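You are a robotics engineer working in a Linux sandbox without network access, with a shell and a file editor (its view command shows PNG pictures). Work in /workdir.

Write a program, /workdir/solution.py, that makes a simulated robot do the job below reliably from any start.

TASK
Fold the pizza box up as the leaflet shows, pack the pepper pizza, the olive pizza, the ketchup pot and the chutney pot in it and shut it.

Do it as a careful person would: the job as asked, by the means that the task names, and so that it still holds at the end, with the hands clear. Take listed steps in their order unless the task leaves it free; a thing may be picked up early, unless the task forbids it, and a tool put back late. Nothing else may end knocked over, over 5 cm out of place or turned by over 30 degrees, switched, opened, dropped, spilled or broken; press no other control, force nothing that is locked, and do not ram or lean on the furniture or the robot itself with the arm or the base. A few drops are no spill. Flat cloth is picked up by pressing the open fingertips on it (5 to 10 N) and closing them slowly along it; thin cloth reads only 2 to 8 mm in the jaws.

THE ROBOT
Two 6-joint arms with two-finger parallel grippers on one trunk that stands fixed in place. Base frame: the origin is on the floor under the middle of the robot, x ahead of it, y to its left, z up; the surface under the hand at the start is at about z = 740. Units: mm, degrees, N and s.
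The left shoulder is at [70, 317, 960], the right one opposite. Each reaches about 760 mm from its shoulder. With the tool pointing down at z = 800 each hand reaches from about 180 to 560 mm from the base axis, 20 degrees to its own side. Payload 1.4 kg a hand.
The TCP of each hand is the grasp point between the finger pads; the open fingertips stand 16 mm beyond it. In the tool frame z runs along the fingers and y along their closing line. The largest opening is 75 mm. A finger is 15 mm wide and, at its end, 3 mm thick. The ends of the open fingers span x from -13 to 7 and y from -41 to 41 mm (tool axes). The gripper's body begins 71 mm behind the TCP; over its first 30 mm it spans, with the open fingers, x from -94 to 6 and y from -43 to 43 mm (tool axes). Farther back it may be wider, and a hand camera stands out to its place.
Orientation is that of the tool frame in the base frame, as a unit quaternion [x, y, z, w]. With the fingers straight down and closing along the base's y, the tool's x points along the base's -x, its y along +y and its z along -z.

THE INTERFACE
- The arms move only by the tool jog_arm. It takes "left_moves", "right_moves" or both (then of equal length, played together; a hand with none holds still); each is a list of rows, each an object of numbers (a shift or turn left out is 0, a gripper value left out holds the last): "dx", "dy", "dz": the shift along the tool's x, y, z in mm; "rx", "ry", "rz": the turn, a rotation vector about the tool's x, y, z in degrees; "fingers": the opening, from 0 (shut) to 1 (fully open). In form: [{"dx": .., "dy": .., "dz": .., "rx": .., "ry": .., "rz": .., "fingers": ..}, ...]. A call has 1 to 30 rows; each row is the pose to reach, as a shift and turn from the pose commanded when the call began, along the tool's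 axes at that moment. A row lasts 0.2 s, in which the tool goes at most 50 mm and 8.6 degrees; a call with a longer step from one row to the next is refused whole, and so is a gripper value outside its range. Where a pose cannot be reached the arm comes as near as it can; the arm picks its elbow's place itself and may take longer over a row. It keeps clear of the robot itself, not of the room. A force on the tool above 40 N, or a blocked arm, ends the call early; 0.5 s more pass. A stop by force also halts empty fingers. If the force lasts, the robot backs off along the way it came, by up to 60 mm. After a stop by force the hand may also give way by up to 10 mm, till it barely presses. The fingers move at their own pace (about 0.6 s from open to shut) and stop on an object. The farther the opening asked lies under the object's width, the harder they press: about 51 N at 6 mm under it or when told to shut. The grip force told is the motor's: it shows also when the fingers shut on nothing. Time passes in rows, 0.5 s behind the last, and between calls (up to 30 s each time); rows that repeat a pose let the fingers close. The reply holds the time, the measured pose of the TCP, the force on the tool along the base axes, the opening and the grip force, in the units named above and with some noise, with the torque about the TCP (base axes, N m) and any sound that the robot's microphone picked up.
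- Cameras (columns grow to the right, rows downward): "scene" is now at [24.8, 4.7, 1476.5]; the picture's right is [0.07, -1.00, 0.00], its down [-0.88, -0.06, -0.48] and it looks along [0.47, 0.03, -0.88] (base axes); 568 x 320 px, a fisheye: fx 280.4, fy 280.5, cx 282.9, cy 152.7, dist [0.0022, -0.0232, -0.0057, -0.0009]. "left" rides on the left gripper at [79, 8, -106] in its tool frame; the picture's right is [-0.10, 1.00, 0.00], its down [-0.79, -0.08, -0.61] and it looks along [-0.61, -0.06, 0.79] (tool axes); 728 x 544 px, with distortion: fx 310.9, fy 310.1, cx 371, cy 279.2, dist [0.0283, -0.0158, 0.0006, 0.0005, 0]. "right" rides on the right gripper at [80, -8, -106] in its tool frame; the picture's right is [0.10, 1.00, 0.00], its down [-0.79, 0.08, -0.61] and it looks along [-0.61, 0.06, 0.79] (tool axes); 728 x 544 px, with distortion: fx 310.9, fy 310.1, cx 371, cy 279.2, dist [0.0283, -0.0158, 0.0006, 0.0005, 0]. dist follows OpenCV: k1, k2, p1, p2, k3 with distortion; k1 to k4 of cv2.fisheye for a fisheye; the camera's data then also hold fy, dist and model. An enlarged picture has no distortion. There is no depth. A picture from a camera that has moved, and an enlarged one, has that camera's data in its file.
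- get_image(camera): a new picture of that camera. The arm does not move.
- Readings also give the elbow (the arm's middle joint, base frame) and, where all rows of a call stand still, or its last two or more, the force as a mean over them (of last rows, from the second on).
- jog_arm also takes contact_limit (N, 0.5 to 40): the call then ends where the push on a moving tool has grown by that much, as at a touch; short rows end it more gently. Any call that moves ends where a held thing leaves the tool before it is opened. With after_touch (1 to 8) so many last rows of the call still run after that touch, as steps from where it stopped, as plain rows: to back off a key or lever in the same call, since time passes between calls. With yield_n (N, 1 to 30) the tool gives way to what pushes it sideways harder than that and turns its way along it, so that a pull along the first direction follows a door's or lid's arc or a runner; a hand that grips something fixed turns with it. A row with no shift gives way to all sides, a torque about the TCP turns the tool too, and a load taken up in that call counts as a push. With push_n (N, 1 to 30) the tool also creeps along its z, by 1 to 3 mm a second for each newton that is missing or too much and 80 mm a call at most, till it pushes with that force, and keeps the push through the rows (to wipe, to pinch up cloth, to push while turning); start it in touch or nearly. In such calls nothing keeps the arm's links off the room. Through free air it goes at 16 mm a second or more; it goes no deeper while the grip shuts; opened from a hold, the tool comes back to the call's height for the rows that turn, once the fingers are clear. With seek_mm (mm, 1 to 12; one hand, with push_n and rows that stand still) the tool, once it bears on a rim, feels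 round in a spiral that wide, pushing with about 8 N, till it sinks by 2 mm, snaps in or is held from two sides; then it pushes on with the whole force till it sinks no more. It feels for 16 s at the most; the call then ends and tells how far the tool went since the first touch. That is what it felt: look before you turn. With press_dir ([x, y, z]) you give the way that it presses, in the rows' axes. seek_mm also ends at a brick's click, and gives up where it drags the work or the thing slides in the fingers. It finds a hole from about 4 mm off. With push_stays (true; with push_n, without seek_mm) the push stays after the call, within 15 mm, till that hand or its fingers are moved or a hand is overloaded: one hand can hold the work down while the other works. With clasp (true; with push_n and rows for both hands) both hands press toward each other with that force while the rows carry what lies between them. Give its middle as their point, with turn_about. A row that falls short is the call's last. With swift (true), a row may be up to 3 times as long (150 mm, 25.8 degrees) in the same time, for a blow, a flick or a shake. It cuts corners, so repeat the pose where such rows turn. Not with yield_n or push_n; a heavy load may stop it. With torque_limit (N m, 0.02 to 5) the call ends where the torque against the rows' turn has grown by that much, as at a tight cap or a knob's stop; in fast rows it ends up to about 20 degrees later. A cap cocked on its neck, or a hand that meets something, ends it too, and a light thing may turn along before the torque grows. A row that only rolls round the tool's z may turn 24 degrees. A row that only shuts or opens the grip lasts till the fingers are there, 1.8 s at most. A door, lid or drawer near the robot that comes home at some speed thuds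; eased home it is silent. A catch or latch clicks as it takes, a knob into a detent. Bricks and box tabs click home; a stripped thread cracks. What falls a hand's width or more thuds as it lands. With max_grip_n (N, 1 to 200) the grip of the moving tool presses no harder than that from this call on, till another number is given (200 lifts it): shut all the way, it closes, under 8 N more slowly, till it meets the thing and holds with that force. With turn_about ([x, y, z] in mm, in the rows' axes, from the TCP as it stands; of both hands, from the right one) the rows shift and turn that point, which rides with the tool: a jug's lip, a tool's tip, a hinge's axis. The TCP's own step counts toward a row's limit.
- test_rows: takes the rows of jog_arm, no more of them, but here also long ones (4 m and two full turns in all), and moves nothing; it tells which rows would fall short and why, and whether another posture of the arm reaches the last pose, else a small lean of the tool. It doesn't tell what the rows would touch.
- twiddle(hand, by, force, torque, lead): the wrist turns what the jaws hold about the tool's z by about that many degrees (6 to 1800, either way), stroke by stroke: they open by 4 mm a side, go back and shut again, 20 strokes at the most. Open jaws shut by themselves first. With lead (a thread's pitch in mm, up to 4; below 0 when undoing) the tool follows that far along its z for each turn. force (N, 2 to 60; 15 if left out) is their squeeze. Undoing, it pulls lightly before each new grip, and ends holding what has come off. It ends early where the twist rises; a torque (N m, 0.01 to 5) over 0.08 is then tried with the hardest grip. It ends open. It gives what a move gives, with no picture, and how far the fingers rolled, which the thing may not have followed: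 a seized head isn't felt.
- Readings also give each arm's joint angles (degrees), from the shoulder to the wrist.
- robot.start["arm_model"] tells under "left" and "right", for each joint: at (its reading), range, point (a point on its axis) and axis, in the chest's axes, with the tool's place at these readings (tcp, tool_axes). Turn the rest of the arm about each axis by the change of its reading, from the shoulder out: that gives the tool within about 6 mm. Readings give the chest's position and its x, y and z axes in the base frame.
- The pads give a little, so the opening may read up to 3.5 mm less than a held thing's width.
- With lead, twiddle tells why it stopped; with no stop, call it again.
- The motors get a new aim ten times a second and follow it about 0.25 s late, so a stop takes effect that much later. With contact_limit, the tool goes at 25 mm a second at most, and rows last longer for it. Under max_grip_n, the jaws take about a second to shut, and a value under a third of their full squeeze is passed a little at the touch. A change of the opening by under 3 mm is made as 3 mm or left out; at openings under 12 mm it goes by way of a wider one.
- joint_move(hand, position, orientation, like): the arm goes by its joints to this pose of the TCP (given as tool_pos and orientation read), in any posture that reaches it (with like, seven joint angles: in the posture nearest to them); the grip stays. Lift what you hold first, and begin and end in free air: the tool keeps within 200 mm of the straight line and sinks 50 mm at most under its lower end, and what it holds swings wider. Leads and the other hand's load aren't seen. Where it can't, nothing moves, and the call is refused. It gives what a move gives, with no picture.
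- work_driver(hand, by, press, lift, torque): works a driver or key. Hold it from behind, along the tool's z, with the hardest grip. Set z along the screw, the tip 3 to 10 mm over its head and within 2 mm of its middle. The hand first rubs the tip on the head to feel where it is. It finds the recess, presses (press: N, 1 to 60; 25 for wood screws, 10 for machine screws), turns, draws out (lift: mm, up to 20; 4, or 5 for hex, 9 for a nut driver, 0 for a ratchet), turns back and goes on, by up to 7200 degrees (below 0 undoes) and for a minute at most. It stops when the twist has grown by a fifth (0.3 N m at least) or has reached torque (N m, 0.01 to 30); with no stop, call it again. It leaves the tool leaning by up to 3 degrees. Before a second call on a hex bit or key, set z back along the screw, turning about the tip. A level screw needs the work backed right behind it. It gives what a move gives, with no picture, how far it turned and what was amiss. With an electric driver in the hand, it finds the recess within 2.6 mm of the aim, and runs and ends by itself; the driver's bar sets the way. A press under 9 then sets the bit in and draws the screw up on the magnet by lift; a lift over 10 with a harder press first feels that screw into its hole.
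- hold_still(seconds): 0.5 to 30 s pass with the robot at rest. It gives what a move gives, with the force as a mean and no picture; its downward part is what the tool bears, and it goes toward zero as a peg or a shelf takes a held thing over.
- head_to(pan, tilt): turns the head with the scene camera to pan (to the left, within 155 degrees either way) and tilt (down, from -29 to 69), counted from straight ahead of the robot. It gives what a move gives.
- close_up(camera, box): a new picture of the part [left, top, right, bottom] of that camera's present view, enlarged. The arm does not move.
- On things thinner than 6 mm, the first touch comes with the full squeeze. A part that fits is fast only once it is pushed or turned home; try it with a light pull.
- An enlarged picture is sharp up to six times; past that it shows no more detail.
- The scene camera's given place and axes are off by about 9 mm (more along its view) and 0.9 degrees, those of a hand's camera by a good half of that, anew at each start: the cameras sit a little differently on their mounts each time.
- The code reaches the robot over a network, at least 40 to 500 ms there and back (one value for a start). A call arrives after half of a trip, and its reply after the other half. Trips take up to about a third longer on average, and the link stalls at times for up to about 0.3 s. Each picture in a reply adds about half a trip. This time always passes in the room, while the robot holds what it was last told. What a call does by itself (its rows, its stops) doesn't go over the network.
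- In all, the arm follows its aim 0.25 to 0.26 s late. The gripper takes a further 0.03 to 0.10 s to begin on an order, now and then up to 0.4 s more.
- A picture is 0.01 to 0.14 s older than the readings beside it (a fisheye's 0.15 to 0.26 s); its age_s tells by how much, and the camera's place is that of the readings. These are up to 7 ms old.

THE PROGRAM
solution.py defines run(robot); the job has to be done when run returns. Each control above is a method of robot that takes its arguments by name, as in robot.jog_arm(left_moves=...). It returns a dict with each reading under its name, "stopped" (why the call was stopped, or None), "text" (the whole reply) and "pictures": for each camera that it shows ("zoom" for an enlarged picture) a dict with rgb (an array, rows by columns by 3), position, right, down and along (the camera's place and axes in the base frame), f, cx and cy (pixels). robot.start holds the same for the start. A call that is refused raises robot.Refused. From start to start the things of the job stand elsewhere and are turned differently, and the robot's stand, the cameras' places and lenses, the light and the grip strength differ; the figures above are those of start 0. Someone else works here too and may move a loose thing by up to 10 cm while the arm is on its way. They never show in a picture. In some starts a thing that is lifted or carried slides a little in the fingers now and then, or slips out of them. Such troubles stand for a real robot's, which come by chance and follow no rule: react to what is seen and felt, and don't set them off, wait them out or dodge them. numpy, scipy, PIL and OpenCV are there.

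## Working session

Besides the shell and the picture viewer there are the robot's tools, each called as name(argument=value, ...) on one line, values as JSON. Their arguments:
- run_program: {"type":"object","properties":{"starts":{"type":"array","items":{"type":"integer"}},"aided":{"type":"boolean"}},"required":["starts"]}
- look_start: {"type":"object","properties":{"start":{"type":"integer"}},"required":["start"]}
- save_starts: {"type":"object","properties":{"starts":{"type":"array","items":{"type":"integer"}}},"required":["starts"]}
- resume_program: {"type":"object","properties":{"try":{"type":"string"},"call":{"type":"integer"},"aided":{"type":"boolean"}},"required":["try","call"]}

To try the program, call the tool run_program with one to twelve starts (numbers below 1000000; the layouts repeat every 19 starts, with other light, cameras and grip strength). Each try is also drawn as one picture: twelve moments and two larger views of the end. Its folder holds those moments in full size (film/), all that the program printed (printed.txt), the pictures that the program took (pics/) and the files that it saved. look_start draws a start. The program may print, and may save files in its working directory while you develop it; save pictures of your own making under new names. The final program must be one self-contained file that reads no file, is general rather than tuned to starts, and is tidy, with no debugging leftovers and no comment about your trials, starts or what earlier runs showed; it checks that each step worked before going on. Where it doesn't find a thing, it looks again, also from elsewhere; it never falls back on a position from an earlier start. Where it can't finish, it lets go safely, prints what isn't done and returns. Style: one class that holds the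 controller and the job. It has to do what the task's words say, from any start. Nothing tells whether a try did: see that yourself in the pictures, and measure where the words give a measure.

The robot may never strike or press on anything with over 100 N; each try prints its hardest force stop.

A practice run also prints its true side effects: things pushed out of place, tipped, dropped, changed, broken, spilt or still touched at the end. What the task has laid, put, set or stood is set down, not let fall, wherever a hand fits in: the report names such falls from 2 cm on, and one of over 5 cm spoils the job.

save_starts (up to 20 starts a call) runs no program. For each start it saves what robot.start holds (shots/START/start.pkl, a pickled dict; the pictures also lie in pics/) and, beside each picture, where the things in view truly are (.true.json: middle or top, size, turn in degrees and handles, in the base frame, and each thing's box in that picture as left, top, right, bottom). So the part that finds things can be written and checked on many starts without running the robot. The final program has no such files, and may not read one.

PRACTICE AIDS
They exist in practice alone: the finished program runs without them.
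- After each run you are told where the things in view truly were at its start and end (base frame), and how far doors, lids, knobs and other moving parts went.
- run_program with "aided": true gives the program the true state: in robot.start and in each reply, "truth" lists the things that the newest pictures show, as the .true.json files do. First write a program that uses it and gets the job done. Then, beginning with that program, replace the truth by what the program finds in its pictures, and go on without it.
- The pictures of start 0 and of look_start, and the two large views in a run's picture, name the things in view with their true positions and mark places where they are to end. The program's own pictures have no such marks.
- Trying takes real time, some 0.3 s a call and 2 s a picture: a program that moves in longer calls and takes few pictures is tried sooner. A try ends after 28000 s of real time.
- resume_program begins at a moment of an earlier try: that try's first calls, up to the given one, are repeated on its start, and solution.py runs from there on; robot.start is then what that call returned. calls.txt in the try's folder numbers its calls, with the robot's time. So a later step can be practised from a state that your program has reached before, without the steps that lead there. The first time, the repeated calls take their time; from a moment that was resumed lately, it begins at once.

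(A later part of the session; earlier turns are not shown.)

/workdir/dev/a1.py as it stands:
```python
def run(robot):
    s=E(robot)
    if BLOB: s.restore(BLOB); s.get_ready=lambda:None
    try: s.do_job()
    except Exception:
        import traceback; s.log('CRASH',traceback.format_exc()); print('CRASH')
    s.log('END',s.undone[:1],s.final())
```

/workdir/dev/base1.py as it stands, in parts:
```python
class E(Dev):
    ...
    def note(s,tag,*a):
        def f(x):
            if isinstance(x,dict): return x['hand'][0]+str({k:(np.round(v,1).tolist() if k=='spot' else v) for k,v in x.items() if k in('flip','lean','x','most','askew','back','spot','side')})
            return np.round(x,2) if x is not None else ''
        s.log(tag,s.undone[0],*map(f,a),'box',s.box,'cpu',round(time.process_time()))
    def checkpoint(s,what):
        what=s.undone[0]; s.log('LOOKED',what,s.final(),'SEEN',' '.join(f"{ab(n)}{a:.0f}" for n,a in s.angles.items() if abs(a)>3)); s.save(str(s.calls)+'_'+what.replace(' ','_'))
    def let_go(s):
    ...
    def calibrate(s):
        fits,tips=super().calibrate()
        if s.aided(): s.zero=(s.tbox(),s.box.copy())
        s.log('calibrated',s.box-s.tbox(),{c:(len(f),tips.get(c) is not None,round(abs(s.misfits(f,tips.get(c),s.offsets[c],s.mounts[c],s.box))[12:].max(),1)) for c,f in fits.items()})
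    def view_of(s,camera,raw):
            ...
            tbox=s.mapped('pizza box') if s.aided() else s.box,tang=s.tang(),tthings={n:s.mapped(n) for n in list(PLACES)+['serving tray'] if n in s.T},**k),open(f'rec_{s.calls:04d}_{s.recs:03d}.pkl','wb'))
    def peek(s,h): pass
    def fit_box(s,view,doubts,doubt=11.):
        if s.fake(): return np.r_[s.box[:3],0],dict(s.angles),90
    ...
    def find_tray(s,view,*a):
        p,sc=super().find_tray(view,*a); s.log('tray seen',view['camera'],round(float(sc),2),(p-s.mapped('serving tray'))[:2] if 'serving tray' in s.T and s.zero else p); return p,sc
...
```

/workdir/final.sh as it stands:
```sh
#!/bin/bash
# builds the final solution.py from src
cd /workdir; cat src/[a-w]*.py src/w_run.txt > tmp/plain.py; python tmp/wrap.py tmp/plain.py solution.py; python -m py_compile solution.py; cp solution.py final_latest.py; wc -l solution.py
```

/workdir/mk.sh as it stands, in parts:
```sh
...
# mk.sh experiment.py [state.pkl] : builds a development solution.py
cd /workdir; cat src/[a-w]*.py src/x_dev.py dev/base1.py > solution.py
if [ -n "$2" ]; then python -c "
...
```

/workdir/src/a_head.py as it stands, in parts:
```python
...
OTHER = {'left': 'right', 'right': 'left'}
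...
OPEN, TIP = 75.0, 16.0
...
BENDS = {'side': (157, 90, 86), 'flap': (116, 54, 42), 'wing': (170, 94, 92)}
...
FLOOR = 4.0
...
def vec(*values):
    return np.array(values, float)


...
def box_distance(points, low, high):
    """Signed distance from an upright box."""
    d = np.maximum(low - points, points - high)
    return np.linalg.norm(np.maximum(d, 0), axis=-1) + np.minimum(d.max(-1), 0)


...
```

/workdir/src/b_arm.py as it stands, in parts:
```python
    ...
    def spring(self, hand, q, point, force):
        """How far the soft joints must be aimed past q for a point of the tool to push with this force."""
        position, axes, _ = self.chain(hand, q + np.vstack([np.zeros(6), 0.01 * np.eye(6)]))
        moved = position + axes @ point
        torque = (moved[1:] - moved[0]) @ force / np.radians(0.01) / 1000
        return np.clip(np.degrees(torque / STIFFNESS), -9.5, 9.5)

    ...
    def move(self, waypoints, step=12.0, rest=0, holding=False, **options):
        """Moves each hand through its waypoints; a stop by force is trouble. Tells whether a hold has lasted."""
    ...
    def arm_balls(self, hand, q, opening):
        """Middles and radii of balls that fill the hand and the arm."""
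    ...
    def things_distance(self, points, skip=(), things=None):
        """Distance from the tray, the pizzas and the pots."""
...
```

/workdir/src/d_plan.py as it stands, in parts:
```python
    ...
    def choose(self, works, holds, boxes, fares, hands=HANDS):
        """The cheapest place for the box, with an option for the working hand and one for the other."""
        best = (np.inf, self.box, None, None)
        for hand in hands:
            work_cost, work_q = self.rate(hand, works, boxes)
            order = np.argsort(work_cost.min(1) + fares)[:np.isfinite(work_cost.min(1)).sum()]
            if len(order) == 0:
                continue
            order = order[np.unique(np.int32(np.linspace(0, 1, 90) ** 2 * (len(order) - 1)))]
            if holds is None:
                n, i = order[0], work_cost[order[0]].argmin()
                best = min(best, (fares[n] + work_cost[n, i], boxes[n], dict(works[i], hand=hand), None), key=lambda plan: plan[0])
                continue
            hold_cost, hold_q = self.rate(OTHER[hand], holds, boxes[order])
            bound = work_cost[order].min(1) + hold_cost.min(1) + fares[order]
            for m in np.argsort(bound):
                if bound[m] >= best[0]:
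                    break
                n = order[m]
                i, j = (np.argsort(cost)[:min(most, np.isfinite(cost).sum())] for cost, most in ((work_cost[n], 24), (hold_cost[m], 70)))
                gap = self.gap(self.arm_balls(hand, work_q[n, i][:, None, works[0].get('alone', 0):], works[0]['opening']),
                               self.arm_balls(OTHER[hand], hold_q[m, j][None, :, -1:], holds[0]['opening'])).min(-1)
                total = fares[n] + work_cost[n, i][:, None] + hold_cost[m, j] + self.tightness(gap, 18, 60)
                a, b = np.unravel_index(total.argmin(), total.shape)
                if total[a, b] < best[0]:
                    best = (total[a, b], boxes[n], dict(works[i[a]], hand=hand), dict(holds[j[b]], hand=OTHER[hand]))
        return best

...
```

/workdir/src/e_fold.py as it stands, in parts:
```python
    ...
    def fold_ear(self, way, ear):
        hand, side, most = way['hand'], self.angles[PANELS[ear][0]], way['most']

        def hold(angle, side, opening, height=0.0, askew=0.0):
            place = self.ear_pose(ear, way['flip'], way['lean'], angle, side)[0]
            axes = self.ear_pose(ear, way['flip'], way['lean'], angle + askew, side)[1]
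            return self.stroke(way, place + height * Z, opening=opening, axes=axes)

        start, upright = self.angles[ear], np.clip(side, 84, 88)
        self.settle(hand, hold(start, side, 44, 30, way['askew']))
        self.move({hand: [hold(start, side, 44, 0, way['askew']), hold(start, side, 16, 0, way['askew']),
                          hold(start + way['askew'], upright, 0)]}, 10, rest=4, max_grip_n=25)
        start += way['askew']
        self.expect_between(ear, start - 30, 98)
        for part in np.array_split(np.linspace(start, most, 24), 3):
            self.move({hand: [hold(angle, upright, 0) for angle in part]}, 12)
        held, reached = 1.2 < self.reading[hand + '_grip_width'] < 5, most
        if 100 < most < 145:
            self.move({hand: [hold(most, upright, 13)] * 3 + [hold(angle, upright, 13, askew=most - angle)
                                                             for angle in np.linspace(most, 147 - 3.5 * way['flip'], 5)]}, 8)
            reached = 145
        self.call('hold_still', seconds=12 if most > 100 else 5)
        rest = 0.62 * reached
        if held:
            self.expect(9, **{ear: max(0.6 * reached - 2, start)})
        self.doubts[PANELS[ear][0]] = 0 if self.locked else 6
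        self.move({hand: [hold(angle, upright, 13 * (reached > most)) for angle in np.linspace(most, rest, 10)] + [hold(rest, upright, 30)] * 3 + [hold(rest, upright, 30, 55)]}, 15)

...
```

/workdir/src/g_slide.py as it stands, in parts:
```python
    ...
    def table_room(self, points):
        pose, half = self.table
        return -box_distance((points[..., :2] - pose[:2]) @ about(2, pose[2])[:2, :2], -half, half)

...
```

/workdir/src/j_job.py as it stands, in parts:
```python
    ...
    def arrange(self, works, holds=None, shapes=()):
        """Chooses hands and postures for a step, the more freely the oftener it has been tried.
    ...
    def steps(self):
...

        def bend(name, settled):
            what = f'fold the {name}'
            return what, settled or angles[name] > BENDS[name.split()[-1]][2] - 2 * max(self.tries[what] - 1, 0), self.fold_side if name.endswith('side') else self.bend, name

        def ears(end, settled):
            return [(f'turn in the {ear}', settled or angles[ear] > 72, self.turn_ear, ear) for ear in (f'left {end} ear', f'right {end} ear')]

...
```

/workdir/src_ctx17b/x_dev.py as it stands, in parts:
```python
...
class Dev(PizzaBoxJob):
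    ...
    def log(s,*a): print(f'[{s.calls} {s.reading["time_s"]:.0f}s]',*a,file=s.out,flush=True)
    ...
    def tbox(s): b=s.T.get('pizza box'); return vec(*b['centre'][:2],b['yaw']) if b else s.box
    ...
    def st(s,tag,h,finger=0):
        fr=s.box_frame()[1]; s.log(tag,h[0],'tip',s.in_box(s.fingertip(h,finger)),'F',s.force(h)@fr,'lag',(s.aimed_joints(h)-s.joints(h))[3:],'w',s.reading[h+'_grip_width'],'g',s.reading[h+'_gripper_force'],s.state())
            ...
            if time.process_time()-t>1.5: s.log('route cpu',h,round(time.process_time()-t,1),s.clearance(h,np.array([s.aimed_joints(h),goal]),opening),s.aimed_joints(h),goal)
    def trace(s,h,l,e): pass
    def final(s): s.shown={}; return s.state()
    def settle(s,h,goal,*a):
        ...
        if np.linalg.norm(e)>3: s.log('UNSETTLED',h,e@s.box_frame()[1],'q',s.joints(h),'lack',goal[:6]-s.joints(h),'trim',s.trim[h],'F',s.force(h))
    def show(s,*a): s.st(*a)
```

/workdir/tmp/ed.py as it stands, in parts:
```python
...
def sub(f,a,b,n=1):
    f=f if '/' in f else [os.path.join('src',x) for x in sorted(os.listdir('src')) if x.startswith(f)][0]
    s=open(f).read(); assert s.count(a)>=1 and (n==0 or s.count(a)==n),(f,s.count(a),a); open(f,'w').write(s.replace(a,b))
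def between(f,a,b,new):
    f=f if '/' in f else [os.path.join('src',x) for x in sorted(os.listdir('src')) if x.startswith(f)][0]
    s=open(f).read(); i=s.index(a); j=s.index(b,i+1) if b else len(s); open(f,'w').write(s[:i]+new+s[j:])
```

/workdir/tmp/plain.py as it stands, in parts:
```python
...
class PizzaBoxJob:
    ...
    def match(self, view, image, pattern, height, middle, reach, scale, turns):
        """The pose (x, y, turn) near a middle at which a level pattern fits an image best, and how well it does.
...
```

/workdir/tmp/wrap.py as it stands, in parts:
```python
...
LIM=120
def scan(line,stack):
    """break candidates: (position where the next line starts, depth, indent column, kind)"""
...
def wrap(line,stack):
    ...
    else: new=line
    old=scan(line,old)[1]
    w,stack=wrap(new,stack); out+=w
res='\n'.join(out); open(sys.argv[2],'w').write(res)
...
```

```bash
cd /workdir; python - <<'E'
import difflib
a=open('tmp/plain.py').read().split('\n'); b=open('solution.py').read().split('\n')
n=0
for op,i,j,k,l in difflib.SequenceMatcher(None,a,b,autojunk=False).get_opcodes():
    if op=='equal': continue
    for m in range(k+1,l):
        ind=len(b[m])-len(b[m].lstrip())
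        if ind>66 or len(b[m])>120:
            print(b[m-1]); print(b[m]); n+=1
print(n)
E
awk 'length>120' solution.py
```

```text
                 | (blue < wood[0]
                    - 0.35)) & (self.table_room(points) > 0) & (self.things_distance(points) > 20) & (points[..., 0] > 230)
                          interpolation=cv2.INTER_AREA), np.float32(np.dstack([blue, np.clip(pale / 0.3 - 0.8, 0, 1),
                                                                               seen]))
        weight = folded * np.minimum(np.linalg.norm(along, axis=-1), 1.6) * np.clip(6 * abs(facing), 0.3,
                                                                                    1) * (depth > 40)
        support = step ** 2 * polarity * pale[..., :-2] * seen[..., :-2] * seen[..., 2:] * np.exp(-(offsets[1:-1]
                                                                                                    / width) ** 2 / 2)
            normal = slopes * weight[:, None] @ slopes.transpose(0, 2, 1) + np.eye(len(free)) * (stiffness
                                                                                                 + 0.003)[:, None]
                                          states[best, 6:])), (weight * sure)[best].sum() / (weight[best].sum()
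                                                                                             + 1) * 100
        for (flip, lean), askew, (most, cost) in itertools.product(grasps, (0, 24),
                                                                   ((145, 0), (132, 0.6), (100, 2.8), (80, 3.2))):
                                                             for angle in np.linspace(most, 147 - 3.5 * way['flip'],
                                                                                      5)]}, 8)
            held &= self.reading[hand + '_grip_width'] < opening + 4.5 and (depth > 10
                                                                            or self.reading[hand + '_gripper_force'] > 1.5)
        place = way['hinge'] + 50 * along(angle) - depth * along(max(angle, 90
                                                                     - way['back'])) + CARD / 2 * along(angle - 90) - out * way['push']
        return self.table_room(self.in_room(BORNE)).min() >= 0 and all(self.box_room(self.box, angles) > 4
                                                                       for angles in shapes)
        pose, score = self.find_tray(view, known, 50) if name == 'tray' else self.find_thing(view, name, known, 60,
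                                                                                             others)
            free = (self.joint_margin(hand, q) > 8) & (self.clearance(hand, q, OPEN) > 60) & (places[:, 2] > TABLE
                                                                                              + 130)
            return what, settled or angles[name] > BENDS[name.split()[-1]][2] - 2 * max(self.tries[what] - 1,
                                                                                        0), self.fold_side if name.endswith('side') else self.bend, name
                ('raise the back wall', angles['back wall'] > max(38 - 3 * max(self.tries['raise the back wall'] - 1,
                                                                               0), 30), self.raise_back),
15
        return vec(*self.reading[hand + '_tool_pos']), Rotation.from_quat(self.reading[hand + '_orientation']).as_matrix()
                    - 0.35)) & (self.table_room(points) > 0) & (self.things_distance(points) > 20) & (points[..., 0] > 230)
            states, across, weight, offset = states[best], across[best], (weight * sure)[best] / (2 + width) ** 2, offset[best]
                                                                            or self.reading[hand + '_gripper_force'] > 1.5)
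                                                                     - way['back'])) + CARD / 2 * along(angle - 90) - out * way['push']
                                                                                        0), self.fold_side if name.endswith('side') else self.bend, name
```

```bash
cd /workdir; python - <<'E'
s=open('tmp/wrap.py').read()
s=s.replace("    old=scan(line,old)[1]\n","""    whole=not old and not scan(line,old)[1]
    old=scan(line,old)[1]
    m=re.match(r"( *(?:return |[\\w.,\\[\\]' :]+ [+&|*-]?= ))(.*)$",new)
    if whole and len(new)>LIM and m and not new.rstrip().endswith(':'):
        par=m[1]+'('+m[2]+')'
        if any(c[1]==1 and c[0]-1<=LIM and c[2]+len(par)-c[0]<=LIM for c in scan(par,[])[0]): new=par
""")
open('tmp/wrap.py','w').write(s)
E
./final.sh; grep -n -B1 -A1 "blue < wood\[0\]" src/c2_survey.py; sed -n '4,50p' src/c4_box.py | grep -n "INTER_AREA" ; python - <<'E'
import difflib
a=open('/workdir/tmp/plain.py').read().split('\n'); b=open('/workdir/solution.py').read().split('\n')
n=0
for op,i,j,k,l in difflib.SequenceMatcher(None,a,b,autojunk=False).get_opcodes():
    if op=='equal': continue
    for m in range(k+1,l):
        ind=len(b[m])-len(b[m].lstrip())
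        if ind>58 or len(b[m])>120:
            print(b[m-1]); print(b[m]); n+=1
print(n)
E
```

```text
2506 solution.py
95-        blue, (card, wood) = self.from_above(view, self.tints(view)[..., 0], points), self.palette['scene']
96:        gaudy = ((blue > card[0] + 0.45) | (blue < wood[0] - 0.35)) & (self.table_room(points) > 0) & (self.things_distance(points) > 20) & (points[..., 0] > 230)
97-        count, labels = cv2.connectedComponents(cv2.morphologyEx(np.uint8(gaudy), cv2.MORPH_OPEN, np.ones((7, 7))))
9:        return cv2.resize(card, None, fx=0.5, fy=0.5, interpolation=cv2.INTER_AREA), np.float32(np.dstack([blue, np.clip(pale / 0.3 - 0.8, 0, 1), seen]))
            self.trim[hand] = self.trim[hand] + self.spring(hand, row[:6], vec(0, finger * row[6] / 2, TIP),
                                                            -np.clip(lacking, -10, 10) * Z)
                distance = np.minimum(distance, box_distance(local, size * [-0.5, -0.5, 0],
                                                             size * [0.5, 0.5, 1] + FLOOR * Z * (name != 'tray')))
            labels = cv2.connectedComponents(cv2.morphologyEx(dark.astype(np.uint8), cv2.MORPH_OPEN,
                                                              np.ones((9, 9))))[1]
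        for (flip, lean), askew, (most, cost) in itertools.product(grasps, (0, 24),
                                                                   ((145, 0), (132, 0.6), (100, 2.8), (80, 3.2))):
                                                             for angle in np.linspace(most, 147 - 3.5 * way['flip'],
                                                                                      5)]}, 8)
                ('raise the back wall', angles['back wall'] > max(38 - 3 * max(self.tries['raise the back wall'] - 1,
                                                                               0), 30), self.raise_back),
6
```

```bash
cd /workdir/tmp; cat > p19e.py <<'E'
from ed import *
sub('b_',"""            self.trim[hand] = self.trim[hand] + self.spring(hand, row[:6], vec(0, finger * row[6] / 2, TIP), -np.clip(lacking, -10, 10) * Z)
""","""            tip = vec(0, finger * row[6] / 2, TIP)
            self.trim[hand] = self.trim[hand] + self.spring(hand, row[:6], tip, -np.clip(lacking, -10, 10) * Z)
""")
sub('b_',"""                distance = np.minimum(distance, box_distance(local, size * [-0.5, -0.5, 0], size * [0.5, 0.5, 1] + FLOOR * Z * (name != 'tray')))
""","""                low, high = size * [-0.5, -0.5, 0], size * [0.5, 0.5, 1] + FLOOR * Z * (name != 'tray')
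                distance = np.minimum(distance, box_distance(local, low, high))
""")
sub('e_',"""        for (flip, lean), askew, (most, cost) in itertools.product(grasps, (0, 24), ((145, 0), (132, 0.6), (100, 2.8), (80, 3.2))):
""","""        extents = (145, 0), (132, 0.6), (100, 2.8), (80, 3.2)
        for (flip, lean), askew, (most, cost) in itertools.product(grasps, (0, 24), extents):
""")
between('e_',"            self.move({hand: [hold(most, upright, 13)] * 3","            reached = 145","""            onward = np.linspace(most, 147 - 3.5 * way['flip'], 5)
            pushes = [hold(angle, upright, 13, askew=most - angle) for angle in onward]
            self.move({hand: [hold(most, upright, 13)] * 3 + pushes}, 8)
""")
between('j_',"        def bend(name, settled):","        def ears(end","""        def eased(what, by):
            return by * max(self.tries[what] - 1, 0)

        def bend(name, settled):
            what, step = f'fold the {name}', self.fold_side if name.endswith('side') else self.bend
            return what, settled or angles[name] > BENDS[name.split()[-1]][2] - eased(what, 2), step, name

""")
sub('j_',"max(38 - 3 * max(self.tries['raise the back wall'] - 1, 0), 30)","max(38 - eased('raise the back wall', 3), 30)")
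E
python p19e.py; cd ..; ./final.sh; cat src/c1_pictures.py src/c2_survey.py | sed -n '1,250p'
```

```text
2508 solution.py

    # ---------------------------------------------------------------- pictures

    def picture(self, camera, around=None):
        """A picture with the camera's calibrated place. The scene camera's can be enlarged around some points."""
        if around is None:
            raw = self.call('get_image', camera=camera)['pictures'][camera]
        else:
            pixels = self.project(self.placed(self.overview), around)[0]
            size = self.overview['rgb'].shape[1::-1]
            corners = np.clip([pixels.min(0) - 4, pixels.max(0) + 4], [[0, 0], [24, 24]], [np.subtract(size, 24), size])
            raw = self.call('close_up', camera=camera, box=corners.astype(int).ravel().tolist())['pictures']['zoom']
        return self.view_of(camera, raw)

    def view_of(self, camera, raw):
        view = {'camera': camera, 'rgb': raw['rgb'], 'f': vec(raw['f'], raw.get('fy', raw['f'])), 'c': vec(raw['cx'], raw['cy']),
                'given': (vec(*raw['position']), vec(raw['right'], raw['down'], raw['along']).T)}
        if camera in HANDS:
            lens = vec([raw['f'], 0, raw['cx']], [0, raw['fy'], raw['cy']], [0, 0, 1])
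            position, axes = self.read_pose(camera)
            view.update(rgb=cv2.undistort(raw['rgb'], lens, np.array(raw['dist'])), q=self.solve(camera, position, axes),
                        given=((view['given'][0] - position) @ axes, axes.T @ view['given'][1]))
        elif 'dist' in raw:
            view['fisheye'] = np.r_[raw['dist'][::-1], 1]
        return self.placed(view)

    def placed(self, view):
        position, axes = self.camera_pose(view, self.offsets[view['camera']], self.mounts[view['camera']])
        return dict(view, position=position, axes=axes)

    def camera_pose(self, view, offsets, mount):
        position, axes = view['given'][0] + mount[:3], turn(mount[3:]) @ view['given'][1]
        if view['camera'] == 'scene':
            return position, axes
        tcp, tool, _ = self.chain(view['camera'], view['q'] + offsets)
        return tcp + tool @ position, tool @ axes

    @staticmethod
    def project(view, points, slack=None):
        """Pixels and depths of points; the slack shifts and turns the camera."""
        position, axes = view['position'], view['axes']
        if slack is not None:
            position, axes = position + slack[..., None, :3], turn(slack[..., 3:]) @ axes
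        local = (points - position) @ axes
        depth = np.maximum(local[..., 2], 10)
        if 'fisheye' not in view:
            return local[..., :2] / depth[..., None] * view['f'] + view['c'], depth
        aside = np.hypot(local[..., 0], local[..., 1]) + 1e-9
        angle = np.arctan2(aside, local[..., 2])
        radius = angle * np.polyval(view['fisheye'], angle ** 2)
        return local[..., :2] * (radius / aside)[..., None] * view['f'] + view['c'], depth

    @staticmethod
    def sample(image, pixels, order=1, outside=0.0):
        return map_coordinates(image, [pixels[..., 1], pixels[..., 0]], order=order, cval=outside)

    @staticmethod
    def grid(middle, reach, scale, height=0.0):
        """Points on a level square over the table; columns run along x, rows along y."""
        steps = scale * np.arange(-int(reach / scale), int(reach / scale) + 1)
        x, y = np.meshgrid(middle[0] + steps, middle[1] + steps)
        return np.stack([x, y, np.full(x.shape, TABLE + height)], -1)

    def from_above(self, view, image, points):
        """An image of a view at the points of a grid."""
        pixels = np.clip(self.project(view, points)[0], -9, 9999).astype(np.float32)
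        return cv2.remap(image.astype(np.float32), pixels, None, cv2.INTER_LINEAR)

    @staticmethod
    def tints(view):
        """Blue against red, red against green, and the brightness, all as logarithms."""
        colour = np.log(cv2.GaussianBlur(view['rgb'].astype(np.float32), (0, 0), 0.8) + 6)
        return colour @ np.float32([[-1, 1, 1 / 3], [0, -1, 1 / 3], [1, 0, 1 / 3]])

    def colours(self, view):
        """Paleness (0 for the table's wood, 1 for card), and redness and brightness against the card's."""
        card, wood = self.palette[view['camera']]
        tints = self.tints(view) - card
        return 1 - tints[..., 0] / (wood - card)[0], tints[..., 1], tints[..., 2]

    def match(self, view, image, pattern, height, middle, reach, scale, turns):
        """The pose (x, y, turn) near a middle at which a level pattern fits an image best, and how well it does.
        The pattern is drawn at a millimetre a pixel."""
        for _ in range(2):
            half = int(np.hypot(*pattern.shape[:2]) / 2 / scale)
            points = self.grid(middle, (int(reach / scale) + half + 0.5) * scale, scale, height)
            above, soft = self.from_above(view, image, points), cv2.GaussianBlur(pattern, (0, 0), 0.4 * scale)
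            fits = []
            for angle in turns:
                warp = scale * about(2, -angle)[:2, :2]
                warp = np.c_[warp, (vec(*pattern.shape[1::-1]) - 1) / 2 - warp @ [half, half]]
                kernel = cv2.warpAffine(soft, warp, (2 * half + 1,) * 2, flags=cv2.INTER_LINEAR | cv2.WARP_INVERSE_MAP)
                _, score, _, (column, row) = cv2.minMaxLoc(cv2.matchTemplate(above, kernel, cv2.TM_CCORR))
                fits.append((score * scale ** 2 / abs(pattern).sum(), *points[row + half, column + half, :2], angle))
            score, *middle, angle = max(fits)
            turns = angle + np.linspace(-0.6, 0.6, 9) * (turns[1] - turns[0]) if len(turns) > 1 else turns
            reach, scale = 2 * scale, scale / 3
        return vec(*middle, angle), score

    # ---------------------------------------------------------------- finding things

    @staticmethod
    def edge_pattern(outlines, band):
        """Plus along the inside of some outlines, minus along the outside."""
        half = (abs(np.vstack(outlines)).max(0) + 3 * band).astype(int)
        shape = np.zeros(2 * half[::-1] + 1, np.float32)
        for outline in outlines:
            cv2.fillPoly(shape, [np.int32(np.round(outline + half))], 1)
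        return shape - cv2.GaussianBlur(shape, (0, 0), band)

    @staticmethod
    def thing_pattern(name):
        """A pizza's rim of sauce round its cheese, or a pot's coloured ring round its white label."""
        if name.endswith('pot'):
            radius = np.hypot(*np.meshgrid(np.arange(-26, 27), np.arange(-26, 27)))
            ring, label = (radius > 19) & (radius < 23), (radius > 11) & (radius < 17.5)
            return np.float32(np.dstack([ring / ring.sum(), label / label.sum()]))
        x, y = np.meshgrid(abs(np.arange(-66, 67)), abs(np.arange(-36, 37)))
        out = box_distance(np.dstack([x, y]), -vec(45, 14), vec(45, 14)) - 8
        bands = [(out > low) & (out < high) for low, high in ((-2.5, 1.5), (-9, -4), (3.5, 7), (-99, -6))]
        sauce, cheese, beyond, top = (band / band.sum() for band in bands)
        return np.float32(np.dstack([sauce - 0.75 * cheese - 0.25 * beyond, top]))

    def find_thing(self, view, name, middle, reach, others):
        """The likeliest pose of a pizza or a pot near a place but clear of some other things, and the likeness."""
        pale, red, bright = self.colours(view)
        red *= self.things_distance(self.on_table(view, self.pixels(view), 16), things=others) > 0
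        pale, pattern = np.clip(pale, 0, 1), self.thing_pattern(name)
        if name.endswith('pot'):
            ring = np.clip((red - 0.35) / 0.4 if 'ketchup' in name else (-red - 0.14) / 0.2, -1, 1)
            image = np.dstack([ring, (2 * pale - 1) * (abs(red) < 0.3)])
            return self.match(view, image, pattern, 33, middle, reach, 2.1, [0])
        toppings = red < -0.08 if 'pepper' in name else (bright < cv2.blur(bright, (25, 25)) - 0.3) & (red < 0.25) & (pale > 0.4)
        top = 1.5 * np.minimum(cv2.blur(np.float32(toppings), (15, 15)) / 0.12, 1) - 2 * cv2.erode(pale, np.ones((7, 7)))
        return self.match(view, np.dstack([4 * np.clip(red, 0, 1), top]), pattern, 19, middle, reach, 2.1, np.arange(0, 180, 6.0))

    def card_image(self, view):
        """Plus a half where a view shows what is white or grey, minus a half on wood, and nothing where it is hidden."""
        pale = self.colours(view)[0]
        return (np.clip(pale, 0, 1) - 0.5) * (pale < 1.8) * ~self.hidden(view)

    def find_blank(self):
        """Finds the flat blank, and by it the tilt of the head's camera."""
        view = self.overview = self.picture('scene')
        tints = self.from_above(view, self.tints(view), self.grid((600, 0), 380, 6)).reshape(-1, 3)
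        tints = np.array_split(tints[np.argsort(tints[:, 0])], 10)
        self.palette['scene'] = np.median(tints[8], 0), np.median(tints[2], 0)
        self.find_table(view)
        pattern = self.edge_pattern([np.array(panel[3]) - [0, 85] for panel in PANELS.values()], 14)
        pose, _ = self.match(view, self.card_image(view), pattern, CARD, (350, -100), 550, 9, np.arange(0, 360, 5.0))
        self.box = self.absolute(vec(0, -85, 0), pose)
        self.learn_palette(view)
        fit = self.measure_camera(self.picture('scene', self.in_room(self.rim[1] * 1.06)), vec(9, 9, 14, 1, 1, 1))
        if fit is None:
            raise Trouble('the flat blank is not to be seen')
        return fit

    def find_table(self, view):
        points = self.grid((500, 0), 1200, 6)
        pale, _, bright = self.colours(view)
        wooden = self.from_above(view, (abs(pale + 0.15) < 0.6) & (bright > -0.85), points) > 0.5
        wooden = cv2.morphologyEx(np.uint8(wooden), cv2.MORPH_OPEN, np.ones((3, 3)))
        points, bins = points[wooden > 0] + self.random.uniform(-3, 3, (wooden.sum(), 3)), np.arange(-2000, 2000, 6)

        def profile(yaw, axis):
            return np.histogram(points @ about(2, yaw)[:, axis], len(bins), (-2003, 1999))[0]

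        yaw = max(np.arange(-180, 0, 0.5), key=lambda yaw: ((profile(yaw, 1)[3:] - profile(yaw, 1)[:-3]) ** 2.0).sum())
        low, high = np.transpose([bins[counts > 0.25 * counts.max()][[0, -1]] for counts in (profile(yaw, 0), profile(yaw, 1))])
        self.table = np.r_[about(2, yaw)[:2, :2] @ (low + high) / 2, yaw], (high - low) / 2

    def find_tray(self, view, middle, reach):
        pale, _, bright = self.colours(view)
        grey = np.clip(pale, 0, 1) * np.clip((-0.2 - bright) / 0.2, 0, 1) * (pale < 2)
        image = (grey - 0.5) * ~self.hidden(view, list(self.things))
        pattern = self.edge_pattern([vec(75, 150) * [[1, 1], [-1, 1], [-1, -1], [1, -1]]], 8)
        return self.match(view, image, pattern, 10, middle, reach, min(9, 2 + reach / 30), np.arange(0, 180, 6.0))

    def survey(self):
        """Finds the table, the tray, the leaflet and the clutter round the flat blank."""
        view, self.things, self.obstacles = self.placed(self.overview), {}, {}
        self.find_table(view)
        self.things['tray'], score = self.find_tray(view, (550, 150), 550)
        image, points = self.card_image(view), self.on_table(view, self.pixels(view), 0)
        image *= (box_distance(self.in_box(points)[..., :2], vec(-153, -204), vec(153, 373)) > 0) & (self.table_room(points) > 20)
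        foot = self.edge_pattern([vec([-210, 0], [210, 0], [210, 170], [-210, 170])], 10)
        foot[len(foot) // 2 + 45:] = 0
        foot[len(foot) // 2 + 20:-30, 45:-45] += 0.03
        pose, score = self.match(view, image, foot, 0, (550, -100), 550, 9, self.table[0][2] + np.arange(-35, 36, 5.0))
        origin = self.box_frame(self.absolute(vec(0, 92, 0), pose))[0]
        self.obstacles['leaflet'] = origin, pose[2], vec(-225, -96.5, 0), vec(225, 96.5, 265), 36
        points = self.grid((500, 0), 900, 6, 20)
        blue, (card, wood) = self.from_above(view, self.tints(view)[..., 0], points), self.palette['scene']
        gaudy = ((blue > card[0] + 0.45) | (blue < wood[0] - 0.35)) & (self.table_room(points) > 0) & (self.things_distance(points) > 20) & (points[..., 0] > 230)
        count, labels = cv2.connectedComponents(cv2.morphologyEx(np.uint8(gaudy), cv2.MORPH_OPEN, np.ones((7, 7))))
        for number in range(1, count):
            middle, size, yaw = cv2.minAreaRect(np.float32(points[labels == number][:, :2]))
            self.obstacles[number] = vec(*middle, TABLE), yaw, -vec(*size, 0) / 2, vec(*size, 120) / 2, 0

    def learn_palette(self, *views):
        """Takes a camera's colours of card and wood from both sides of the flat blank's outline."""
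        _, places, outward = self.rim
        points = places + vec(-14, 14)[:, None, None] * outward
        points = self.in_room(points[:, (self.card_distance(points[1], self.angles) > 11) & (self.table_room(self.in_room(points[1])) > 15)])
        colours = []
        for view in views:
            tints = self.tints(view)
            tints[self.hidden(view) | (tints[..., 2] < np.percentile(tints[..., 2], 90) - 0.9)] = np.nan
            pixels = self.project(view, points)[0]
            colours.append(np.dstack([self.sample(tints[..., i], pixels, 0, np.nan) for i in range(3)]))
        self.palette[view['camera']] = np.nanmedian(np.concatenate(colours, 1), 1)

    @staticmethod
    def pixels(view, every=1):
        rows, columns = view['rgb'].shape[:2]
        return np.dstack(np.meshgrid(np.arange(0, columns, every), np.arange(0, rows, every))) + (every - 1) / 2

    @staticmethod
    def rays(view, pixels):
        flat = (pixels - view['c']) / view['f']
        if 'fisheye' in view:
            angles, radius = np.linspace(0, 1.4, 100), np.linalg.norm(flat, axis=-1, keepdims=True) + 1e-9
            flat = flat / radius * np.tan(np.interp(radius, angles * np.polyval(view['fisheye'], angles ** 2), angles))
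        return unit(np.concatenate([flat, np.ones_like(flat[..., :1])], -1)) @ view['axes'].T

    def on_table(self, view, pixels, height):
        """Where the rays through some pixels are at this height over the table."""
        rays = self.rays(view, pixels)
        return view['position'] + rays * max(view['position'][2] - TABLE - height, 0) / np.maximum(-rays[..., 2:], 0.02)

    def hidden(self, view, skip=()):
        """The pixels that show an arm, the platform, the leaflet or one of the things."""
        pixels = self.pixels(view, 4)
        rays, hidden = self.rays(view, pixels), np.zeros(pixels.shape[:2], bool)
        for height in (4, 16, 28, 57, 85, 115, 145, 205, 260):
            points = self.on_table(view, pixels, height)
            hidden |= (self.room_distance(points) < 10) | (height < 40 and self.things_distance(points, skip) < 8)
        for hand in HANDS:
            if hand != view['camera']:
                for middle, radius in zip(*self.arm_balls(hand, self.joints(hand), self.opening[hand])):
                    toward = middle - view['position']
                    hidden |= rays @ toward > np.sqrt(max(toward @ toward - (radius + 12) ** 2, 0))
        return cv2.resize(np.uint8(hidden), view['rgb'].shape[1::-1], interpolation=cv2.INTER_NEAREST) > 0
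```

```bash
cd /workdir/tmp; cat > p19f.py <<'E'
from ed import *
between('d_',"                gap = self.gap(self.arm_balls(hand, work_q","                total = fares[n]","""                holding = self.arm_balls(OTHER[hand], hold_q[m, j, -1], holds[0]['opening'])
                stages = work_q[n, i, works[0].get('alone', 0):].transpose(1, 0, 2)
                gap = np.min([self.gap(self.arm_balls(hand, q[:, None], works[0]['opening']), holding) for q in stages], 0)
""")
sub('c2',"self.things['tray'], score = self.find_tray(view, (550, 150), 550)","self.things['tray'] = self.find_tray(view, (550, 150), 550)[0]")
sub('c2',"pose, score = self.match(view, image, foot,","pose, _ = self.match(view, image, foot,")
sub('c2',"""        gaudy = ((blue > card[0] + 0.45) | (blue < wood[0] - 0.35)) & (self.table_room(points) > 0) & (self.things_distance(points) > 20) & (points[..., 0] > 230)
""","""        gaudy = (blue > card[0] + 0.45) | (blue < wood[0] - 0.35)
        gaudy &= (self.table_room(points) > 0) & (self.things_distance(points) > 20) & (points[..., 0] > 230)
""")
sub('src/x_dev.py',"    def trace(s,h,l,e): pass\n","""    def move(s,w,*a,**k):
        import sys
        f=sys._getframe(1)
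        while f.f_code.co_name in('go','fold','push_up','meet_edge'): f=f.f_back
        name=f.f_code.co_name
        try: return super().move(w,*a,**k)
        finally:
            if name not in('settle','travel','get_ready','bear_down','let_up') and s.box is not None:
                h=list(w)[0]; way=f.f_locals.get('way') or {}; s.st(f'{name}:{f.f_lineno-f.f_code.co_firstlineno}',h,way.get('finger',0))
""")
sub('src/x_dev.py',"    def show(s,*a): s.st(*a)\n","")
sub('dev/base1.py',"    def checkpoint(s,what):\n        what=","""    def arrange(s,*a):
        r=super().arrange(*a); s.note('plan',*r); return r
    def slide(s,goal): s.note('slide',goal); super().slide(goal)
    def draw_tray(s,goal): s.note('tray',goal); super().draw_tray(goal)
    def carry(s,n,way,goal):
        s.note('plan',way); r=super().carry(n,way,goal); s.log('KEPT' if r else 'LOST',n); return r
    def steps(s): s.checkpoint(''); return super().steps()
    def checkpoint(s,what):
        what=""")
sub('dev/base1.py',"fits,tips=super().calibrate()","super().calibrate()")
between('dev/base1.py',"        s.log('calibrated'","    def view_of","        s.log('calibrated',s.box-s.tbox())\n")
sub('dev/base1.py',"    def peek(s,h): pass\n","")
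E
python p19f.py; cd ..; ./mk.sh dev/a1.py; cat tmp/q5.py | head -20; python tmp/q5.py 2>&1 | tail -8; grep -n "solution\|src" tmp/fake.py tmp/dbg.py | head
```

```text
import sys,time,glob,resource; sys.path.insert(0,'/workdir/tmp')
from dbg import *
def mem(t): print(t,resource.getrusage(0).ru_maxrss//1024,'MB',round(time.process_time(),1),'s',flush=True)
j=loadstate(glob.glob('runs/086_start76/state_*find_the_blank*')[0]); mem('loaded')
P=j.placements(); mem(f'placements {len(P[0])}')
j.choose(*j.side_options('left side'),*P); mem('side')
j.choose(j.straddle_options('left side'),None,*P); mem('straddle')
j=loadstate(sorted(glob.glob('runs/086_start76/state_*right_wing*'))[-1]); P=j.placements(); mem(f'placements {len(P[0])}')
j.plan_packing(list(PLACES)); mem('packing')
j.choose(j.shut_options(),j.wall_options(),*P); mem('raise')
j.choose(j.tuck_options(),j.post_options(),*P); mem('tuck')
loaded 93 MB 0.7 s
placements 915 114 MB 1.0 s
side 143 MB 8.7 s
straddle 147 MB 13.5 s
placements 762 147 MB 15.1 s
packing 147 MB 20.7 s
raise 315 MB 27.7 s
tuck 315 MB 34.7 s
tmp/fake.py:5:sp=importlib.util.spec_from_file_location('sol','/workdir/solution.py'); sol=importlib.util.module_from_spec(sp); sp.loader.exec_module(sol)
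tmp/dbg.py:2:sys.path.insert(0,'/workdir'); import solution as S
tmp/dbg.py:4:from solution import *
```

```bash
cd /workdir && ls && cat mk.sh final.sh && wc -l src/* && cat tmp/q5.py
```

```text
__pycache__
dev
final.sh
final_latest.py
mk.sh
pics
runs
shots
solution.py
src
src_ctx10
src_ctx11
src_ctx12
src_ctx13
src_ctx13a
src_ctx14
src_ctx15
src_ctx16a
src_ctx16b
src_ctx17
src_ctx17b
src_ctx8
src_ctx9
start0
tmp
#!/bin/bash
# mk.sh experiment.py [state.pkl] : builds a development solution.py
cd /workdir; cat src/[a-w]*.py src/x_dev.py dev/base1.py > solution.py
if [ -n "$2" ]; then python -c "
import base64,zlib,sys; print('BLOB=%r'%base64.b64encode(zlib.compress(open('$2','rb').read())).decode())" >> solution.py; else echo "BLOB=None" >> solution.py; fi
cat $1 >> solution.py; python -m py_compile solution.py
#!/bin/bash
# builds the final solution.py from src
cd /workdir; cat src/[a-w]*.py src/w_run.txt > tmp/plain.py; python tmp/wrap.py tmp/plain.py solution.py; python -m py_compile solution.py; cp solution.py final_latest.py; wc -l solution.py
   184 src/a_head.py
   327 src/b_arm.py
    98 src/c1_pictures.py
   146 src/c2_survey.py
   148 src/c3_calibrate.py
    99 src/c4_box.py
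    94 src/d_plan.py
   197 src/e_fold.py
   172 src/f_straddle.py
   127 src/g_slide.py
   205 src/h_pack.py
   169 src/i_shut.py
   402 src/j_job.py
     4 src/w_run.txt
    53 src/x_dev.py
  2425 total
import sys,time,glob,resource; sys.path.insert(0,'/workdir/tmp')
from dbg import *
def mem(t): print(t,resource.getrusage(0).ru_maxrss//1024,'MB',round(time.process_time(),1),'s',flush=True)
j=loadstate(glob.glob('runs/086_start76/state_*find_the_blank*')[0]); mem('loaded')
P=j.placements(); mem(f'placements {len(P[0])}')
j.choose(*j.side_options('left side'),*P); mem('side')
j.choose(j.straddle_options('left side'),None,*P); mem('straddle')
j=loadstate(sorted(glob.glob('runs/086_start76/state_*right_wing*'))[-1]); P=j.placements(); mem(f'placements {len(P[0])}')
j.plan_packing(list(PLACES)); mem('packing')
j.choose(j.shut_options(),j.wall_options(),*P); mem('raise')
j.choose(j.tuck_options(),j.post_options(),*P); mem('tuck')
```

```bash
cd /workdir && cat src/d_plan.py
```

```text
    # ---------------------------------------------------------------- choosing hands and postures

    @staticmethod
    def tool_axes(push, back=0.0, lean=0.0, flip=1):
        """Fingers down and closing along the way of the push; leaning back from that way, and sideways."""
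        upright = np.stack([np.cross(flip * push, -Z), flip * push, -Z], 1)
        return turn(back * np.cross(push, Z)) @ upright @ about(1, lean)

    @staticmethod
    def option(axes, places, opening, finger=0, cost=0.0, **more):
        """One way to do a step: the places that a fingertip passes in the box frame, with the tool's axes."""
        places = np.array(places, float)
        axes = np.broadcast_to(axes, (len(places), 3, 3))
        return dict(axes=axes, tcp=places - axes @ vec(0, finger * opening / 2, TIP), opening=opening,
                    finger=finger, cost=cost, **more)

    def clear_of_card(self, options, angles, skip, wanted=8.0):
        """The options in which the hand keeps off the panels that it isn't meant to touch."""
        balls = self.hand_balls(options[0]['opening'])
        middles = np.array([o['tcp'][:, None] + balls[:, :3] @ o['axes'].transpose(0, 2, 1) for o in options])
        distance = (self.card_distance(middles, angles, skip) - balls[:, 3]).min((1, 2))
        return [dict(o, cost=o['cost'] + max(wanted - d, 0) / wanted) for o, d in zip(options, distance) if d > 0]

    @staticmethod
    def tightness(room, least, ample):
        """The cost of having little room."""
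        return np.where(room > least, 5 * np.maximum((ample - room) / (ample - least), 0) ** 3, np.inf)

    def rate(self, hand, options, boxes, avoid=None):
        """The cost of each option for a hand, with the box at each of these places; and the joint angles."""
        if len(boxes) > 1 and len(boxes) * len(options) > 3000:
            halves = [self.rate(hand, options, half, avoid) for half in np.array_split(boxes, 2)]
            return [np.concatenate(parts) for parts in zip(*halves)]
        origin, frame = self.box_frame(boxes)
        frame = frame[:, None, None]
        tcp = origin[:, None, None] + apply(frame, [o['tcp'] for o in options])
        q = self.solve(hand, tcp, frame @ np.array([o['axes'] for o in options]))
        margin = self.joint_margin(hand, q).min(-1)
        usable = (margin > 1) & (abs(np.diff(q[..., 5])).max(-1, initial=0) < 150)
        middles, radii = self.arm_balls(hand, q[usable], options[0]['opening'])
        room = np.full(margin.shape, -1.0)
        avoid = self.loose_things() if avoid is None else avoid
        near = self.things_distance(middles, [name for name in self.things if name not in avoid]) + 8
        guarded = box_distance(self.arm_balls(hand, q[usable] - self.offsets[hand], options[0]['opening'])[0], *PLATFORM) - 14
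        room[usable] = (np.minimum(self.room_distance(middles), np.minimum(near, guarded)) - radii).min((-1, -2))
        cost = [o['cost'] for o in options] + self.tightness(margin, 1, 15) + self.tightness(room, 4, 26)
        for posture in [posture for arm, posture in self.shunned if arm == hand]:
            cost = cost + np.maximum(1.2 - abs(q - posture).max(-1).min(-1) / 16, 0)
        if 'foot' in options[0]:
            feet = origin[:, None] + apply(frame[:, 0], [o['foot'] for o in options])
            cost = cost + self.tightness(self.table_room(feet), 6, 25)
        return cost, q

    def choose(self, works, holds, boxes, fares, hands=HANDS):
        """The cheapest place for the box, with an option for the working hand and one for the other."""
        best = (np.inf, self.box, None, None)
        for hand in hands:
            work_cost, work_q = self.rate(hand, works, boxes)
            order = np.argsort(work_cost.min(1) + fares)[:np.isfinite(work_cost.min(1)).sum()]
            if len(order) == 0:
                continue
            order = order[np.unique(np.int32(np.linspace(0, 1, 90) ** 2 * (len(order) - 1)))]
            if holds is None:
                n, i = order[0], work_cost[order[0]].argmin()
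                best = min(best, (fares[n] + work_cost[n, i], boxes[n], dict(works[i], hand=hand), None), key=lambda plan: plan[0])
                continue
            hold_cost, hold_q = self.rate(OTHER[hand], holds, boxes[order])
            bound = work_cost[order].min(1) + hold_cost.min(1) + fares[order]
            for m in np.argsort(bound):
                if bound[m] >= best[0]:
                    break
                n = order[m]
                i, j = (np.argsort(cost)[:min(most, np.isfinite(cost).sum())] for cost, most in ((work_cost[n], 24), (hold_cost[m], 70)))
                holding = self.arm_balls(OTHER[hand], hold_q[m, j, -1], holds[0]['opening'])
                stages = work_q[n, i, works[0].get('alone', 0):].transpose(1, 0, 2)
                gap = np.min([self.gap(self.arm_balls(hand, q[:, None], works[0]['opening']), holding) for q in stages], 0)
                total = fares[n] + work_cost[n, i][:, None] + hold_cost[m, j] + self.tightness(gap, 18, 60)
                a, b = np.unravel_index(total.argmin(), total.shape)
                if total[a, b] < best[0]:
                    best = (total[a, b], boxes[n], dict(works[i[a]], hand=hand), dict(holds[j[b]], hand=OTHER[hand]))
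        return best

    def hold_options(self, spots, angles):
        """Ways to press the base on the table with the shut fingers."""
        options = []
        tilts = [(0, 0)] + list(itertools.product((20, 36), range(0, 360, 45)))
        for spot, (tilt, toward), roll in itertools.product(spots, tilts, range(0, 360, 60)):
            axes = turn(tilt * vec(*cos_sin(toward), 0)) @ about(2, roll) @ np.diag([-1.0, 1, -1])
            options.append(self.option(axes, [vec(*spot[:2], CARD + 60), vec(*spot[:2], CARD)], 0, cost=spot[2] + (tilt / 50) ** 2, spot=vec(*spot[:2], CARD), foot=vec(*spot[:2], 0)))
        return self.clear_of_card(options, angles, ['base'] + [name for name in angles if self.lies_flat(name, angles)])

    def lies_flat(self, name, angles):
        return name == 'base' or (abs(angles[name]) < 8 and self.lies_flat(PANELS[name][0], angles))
```

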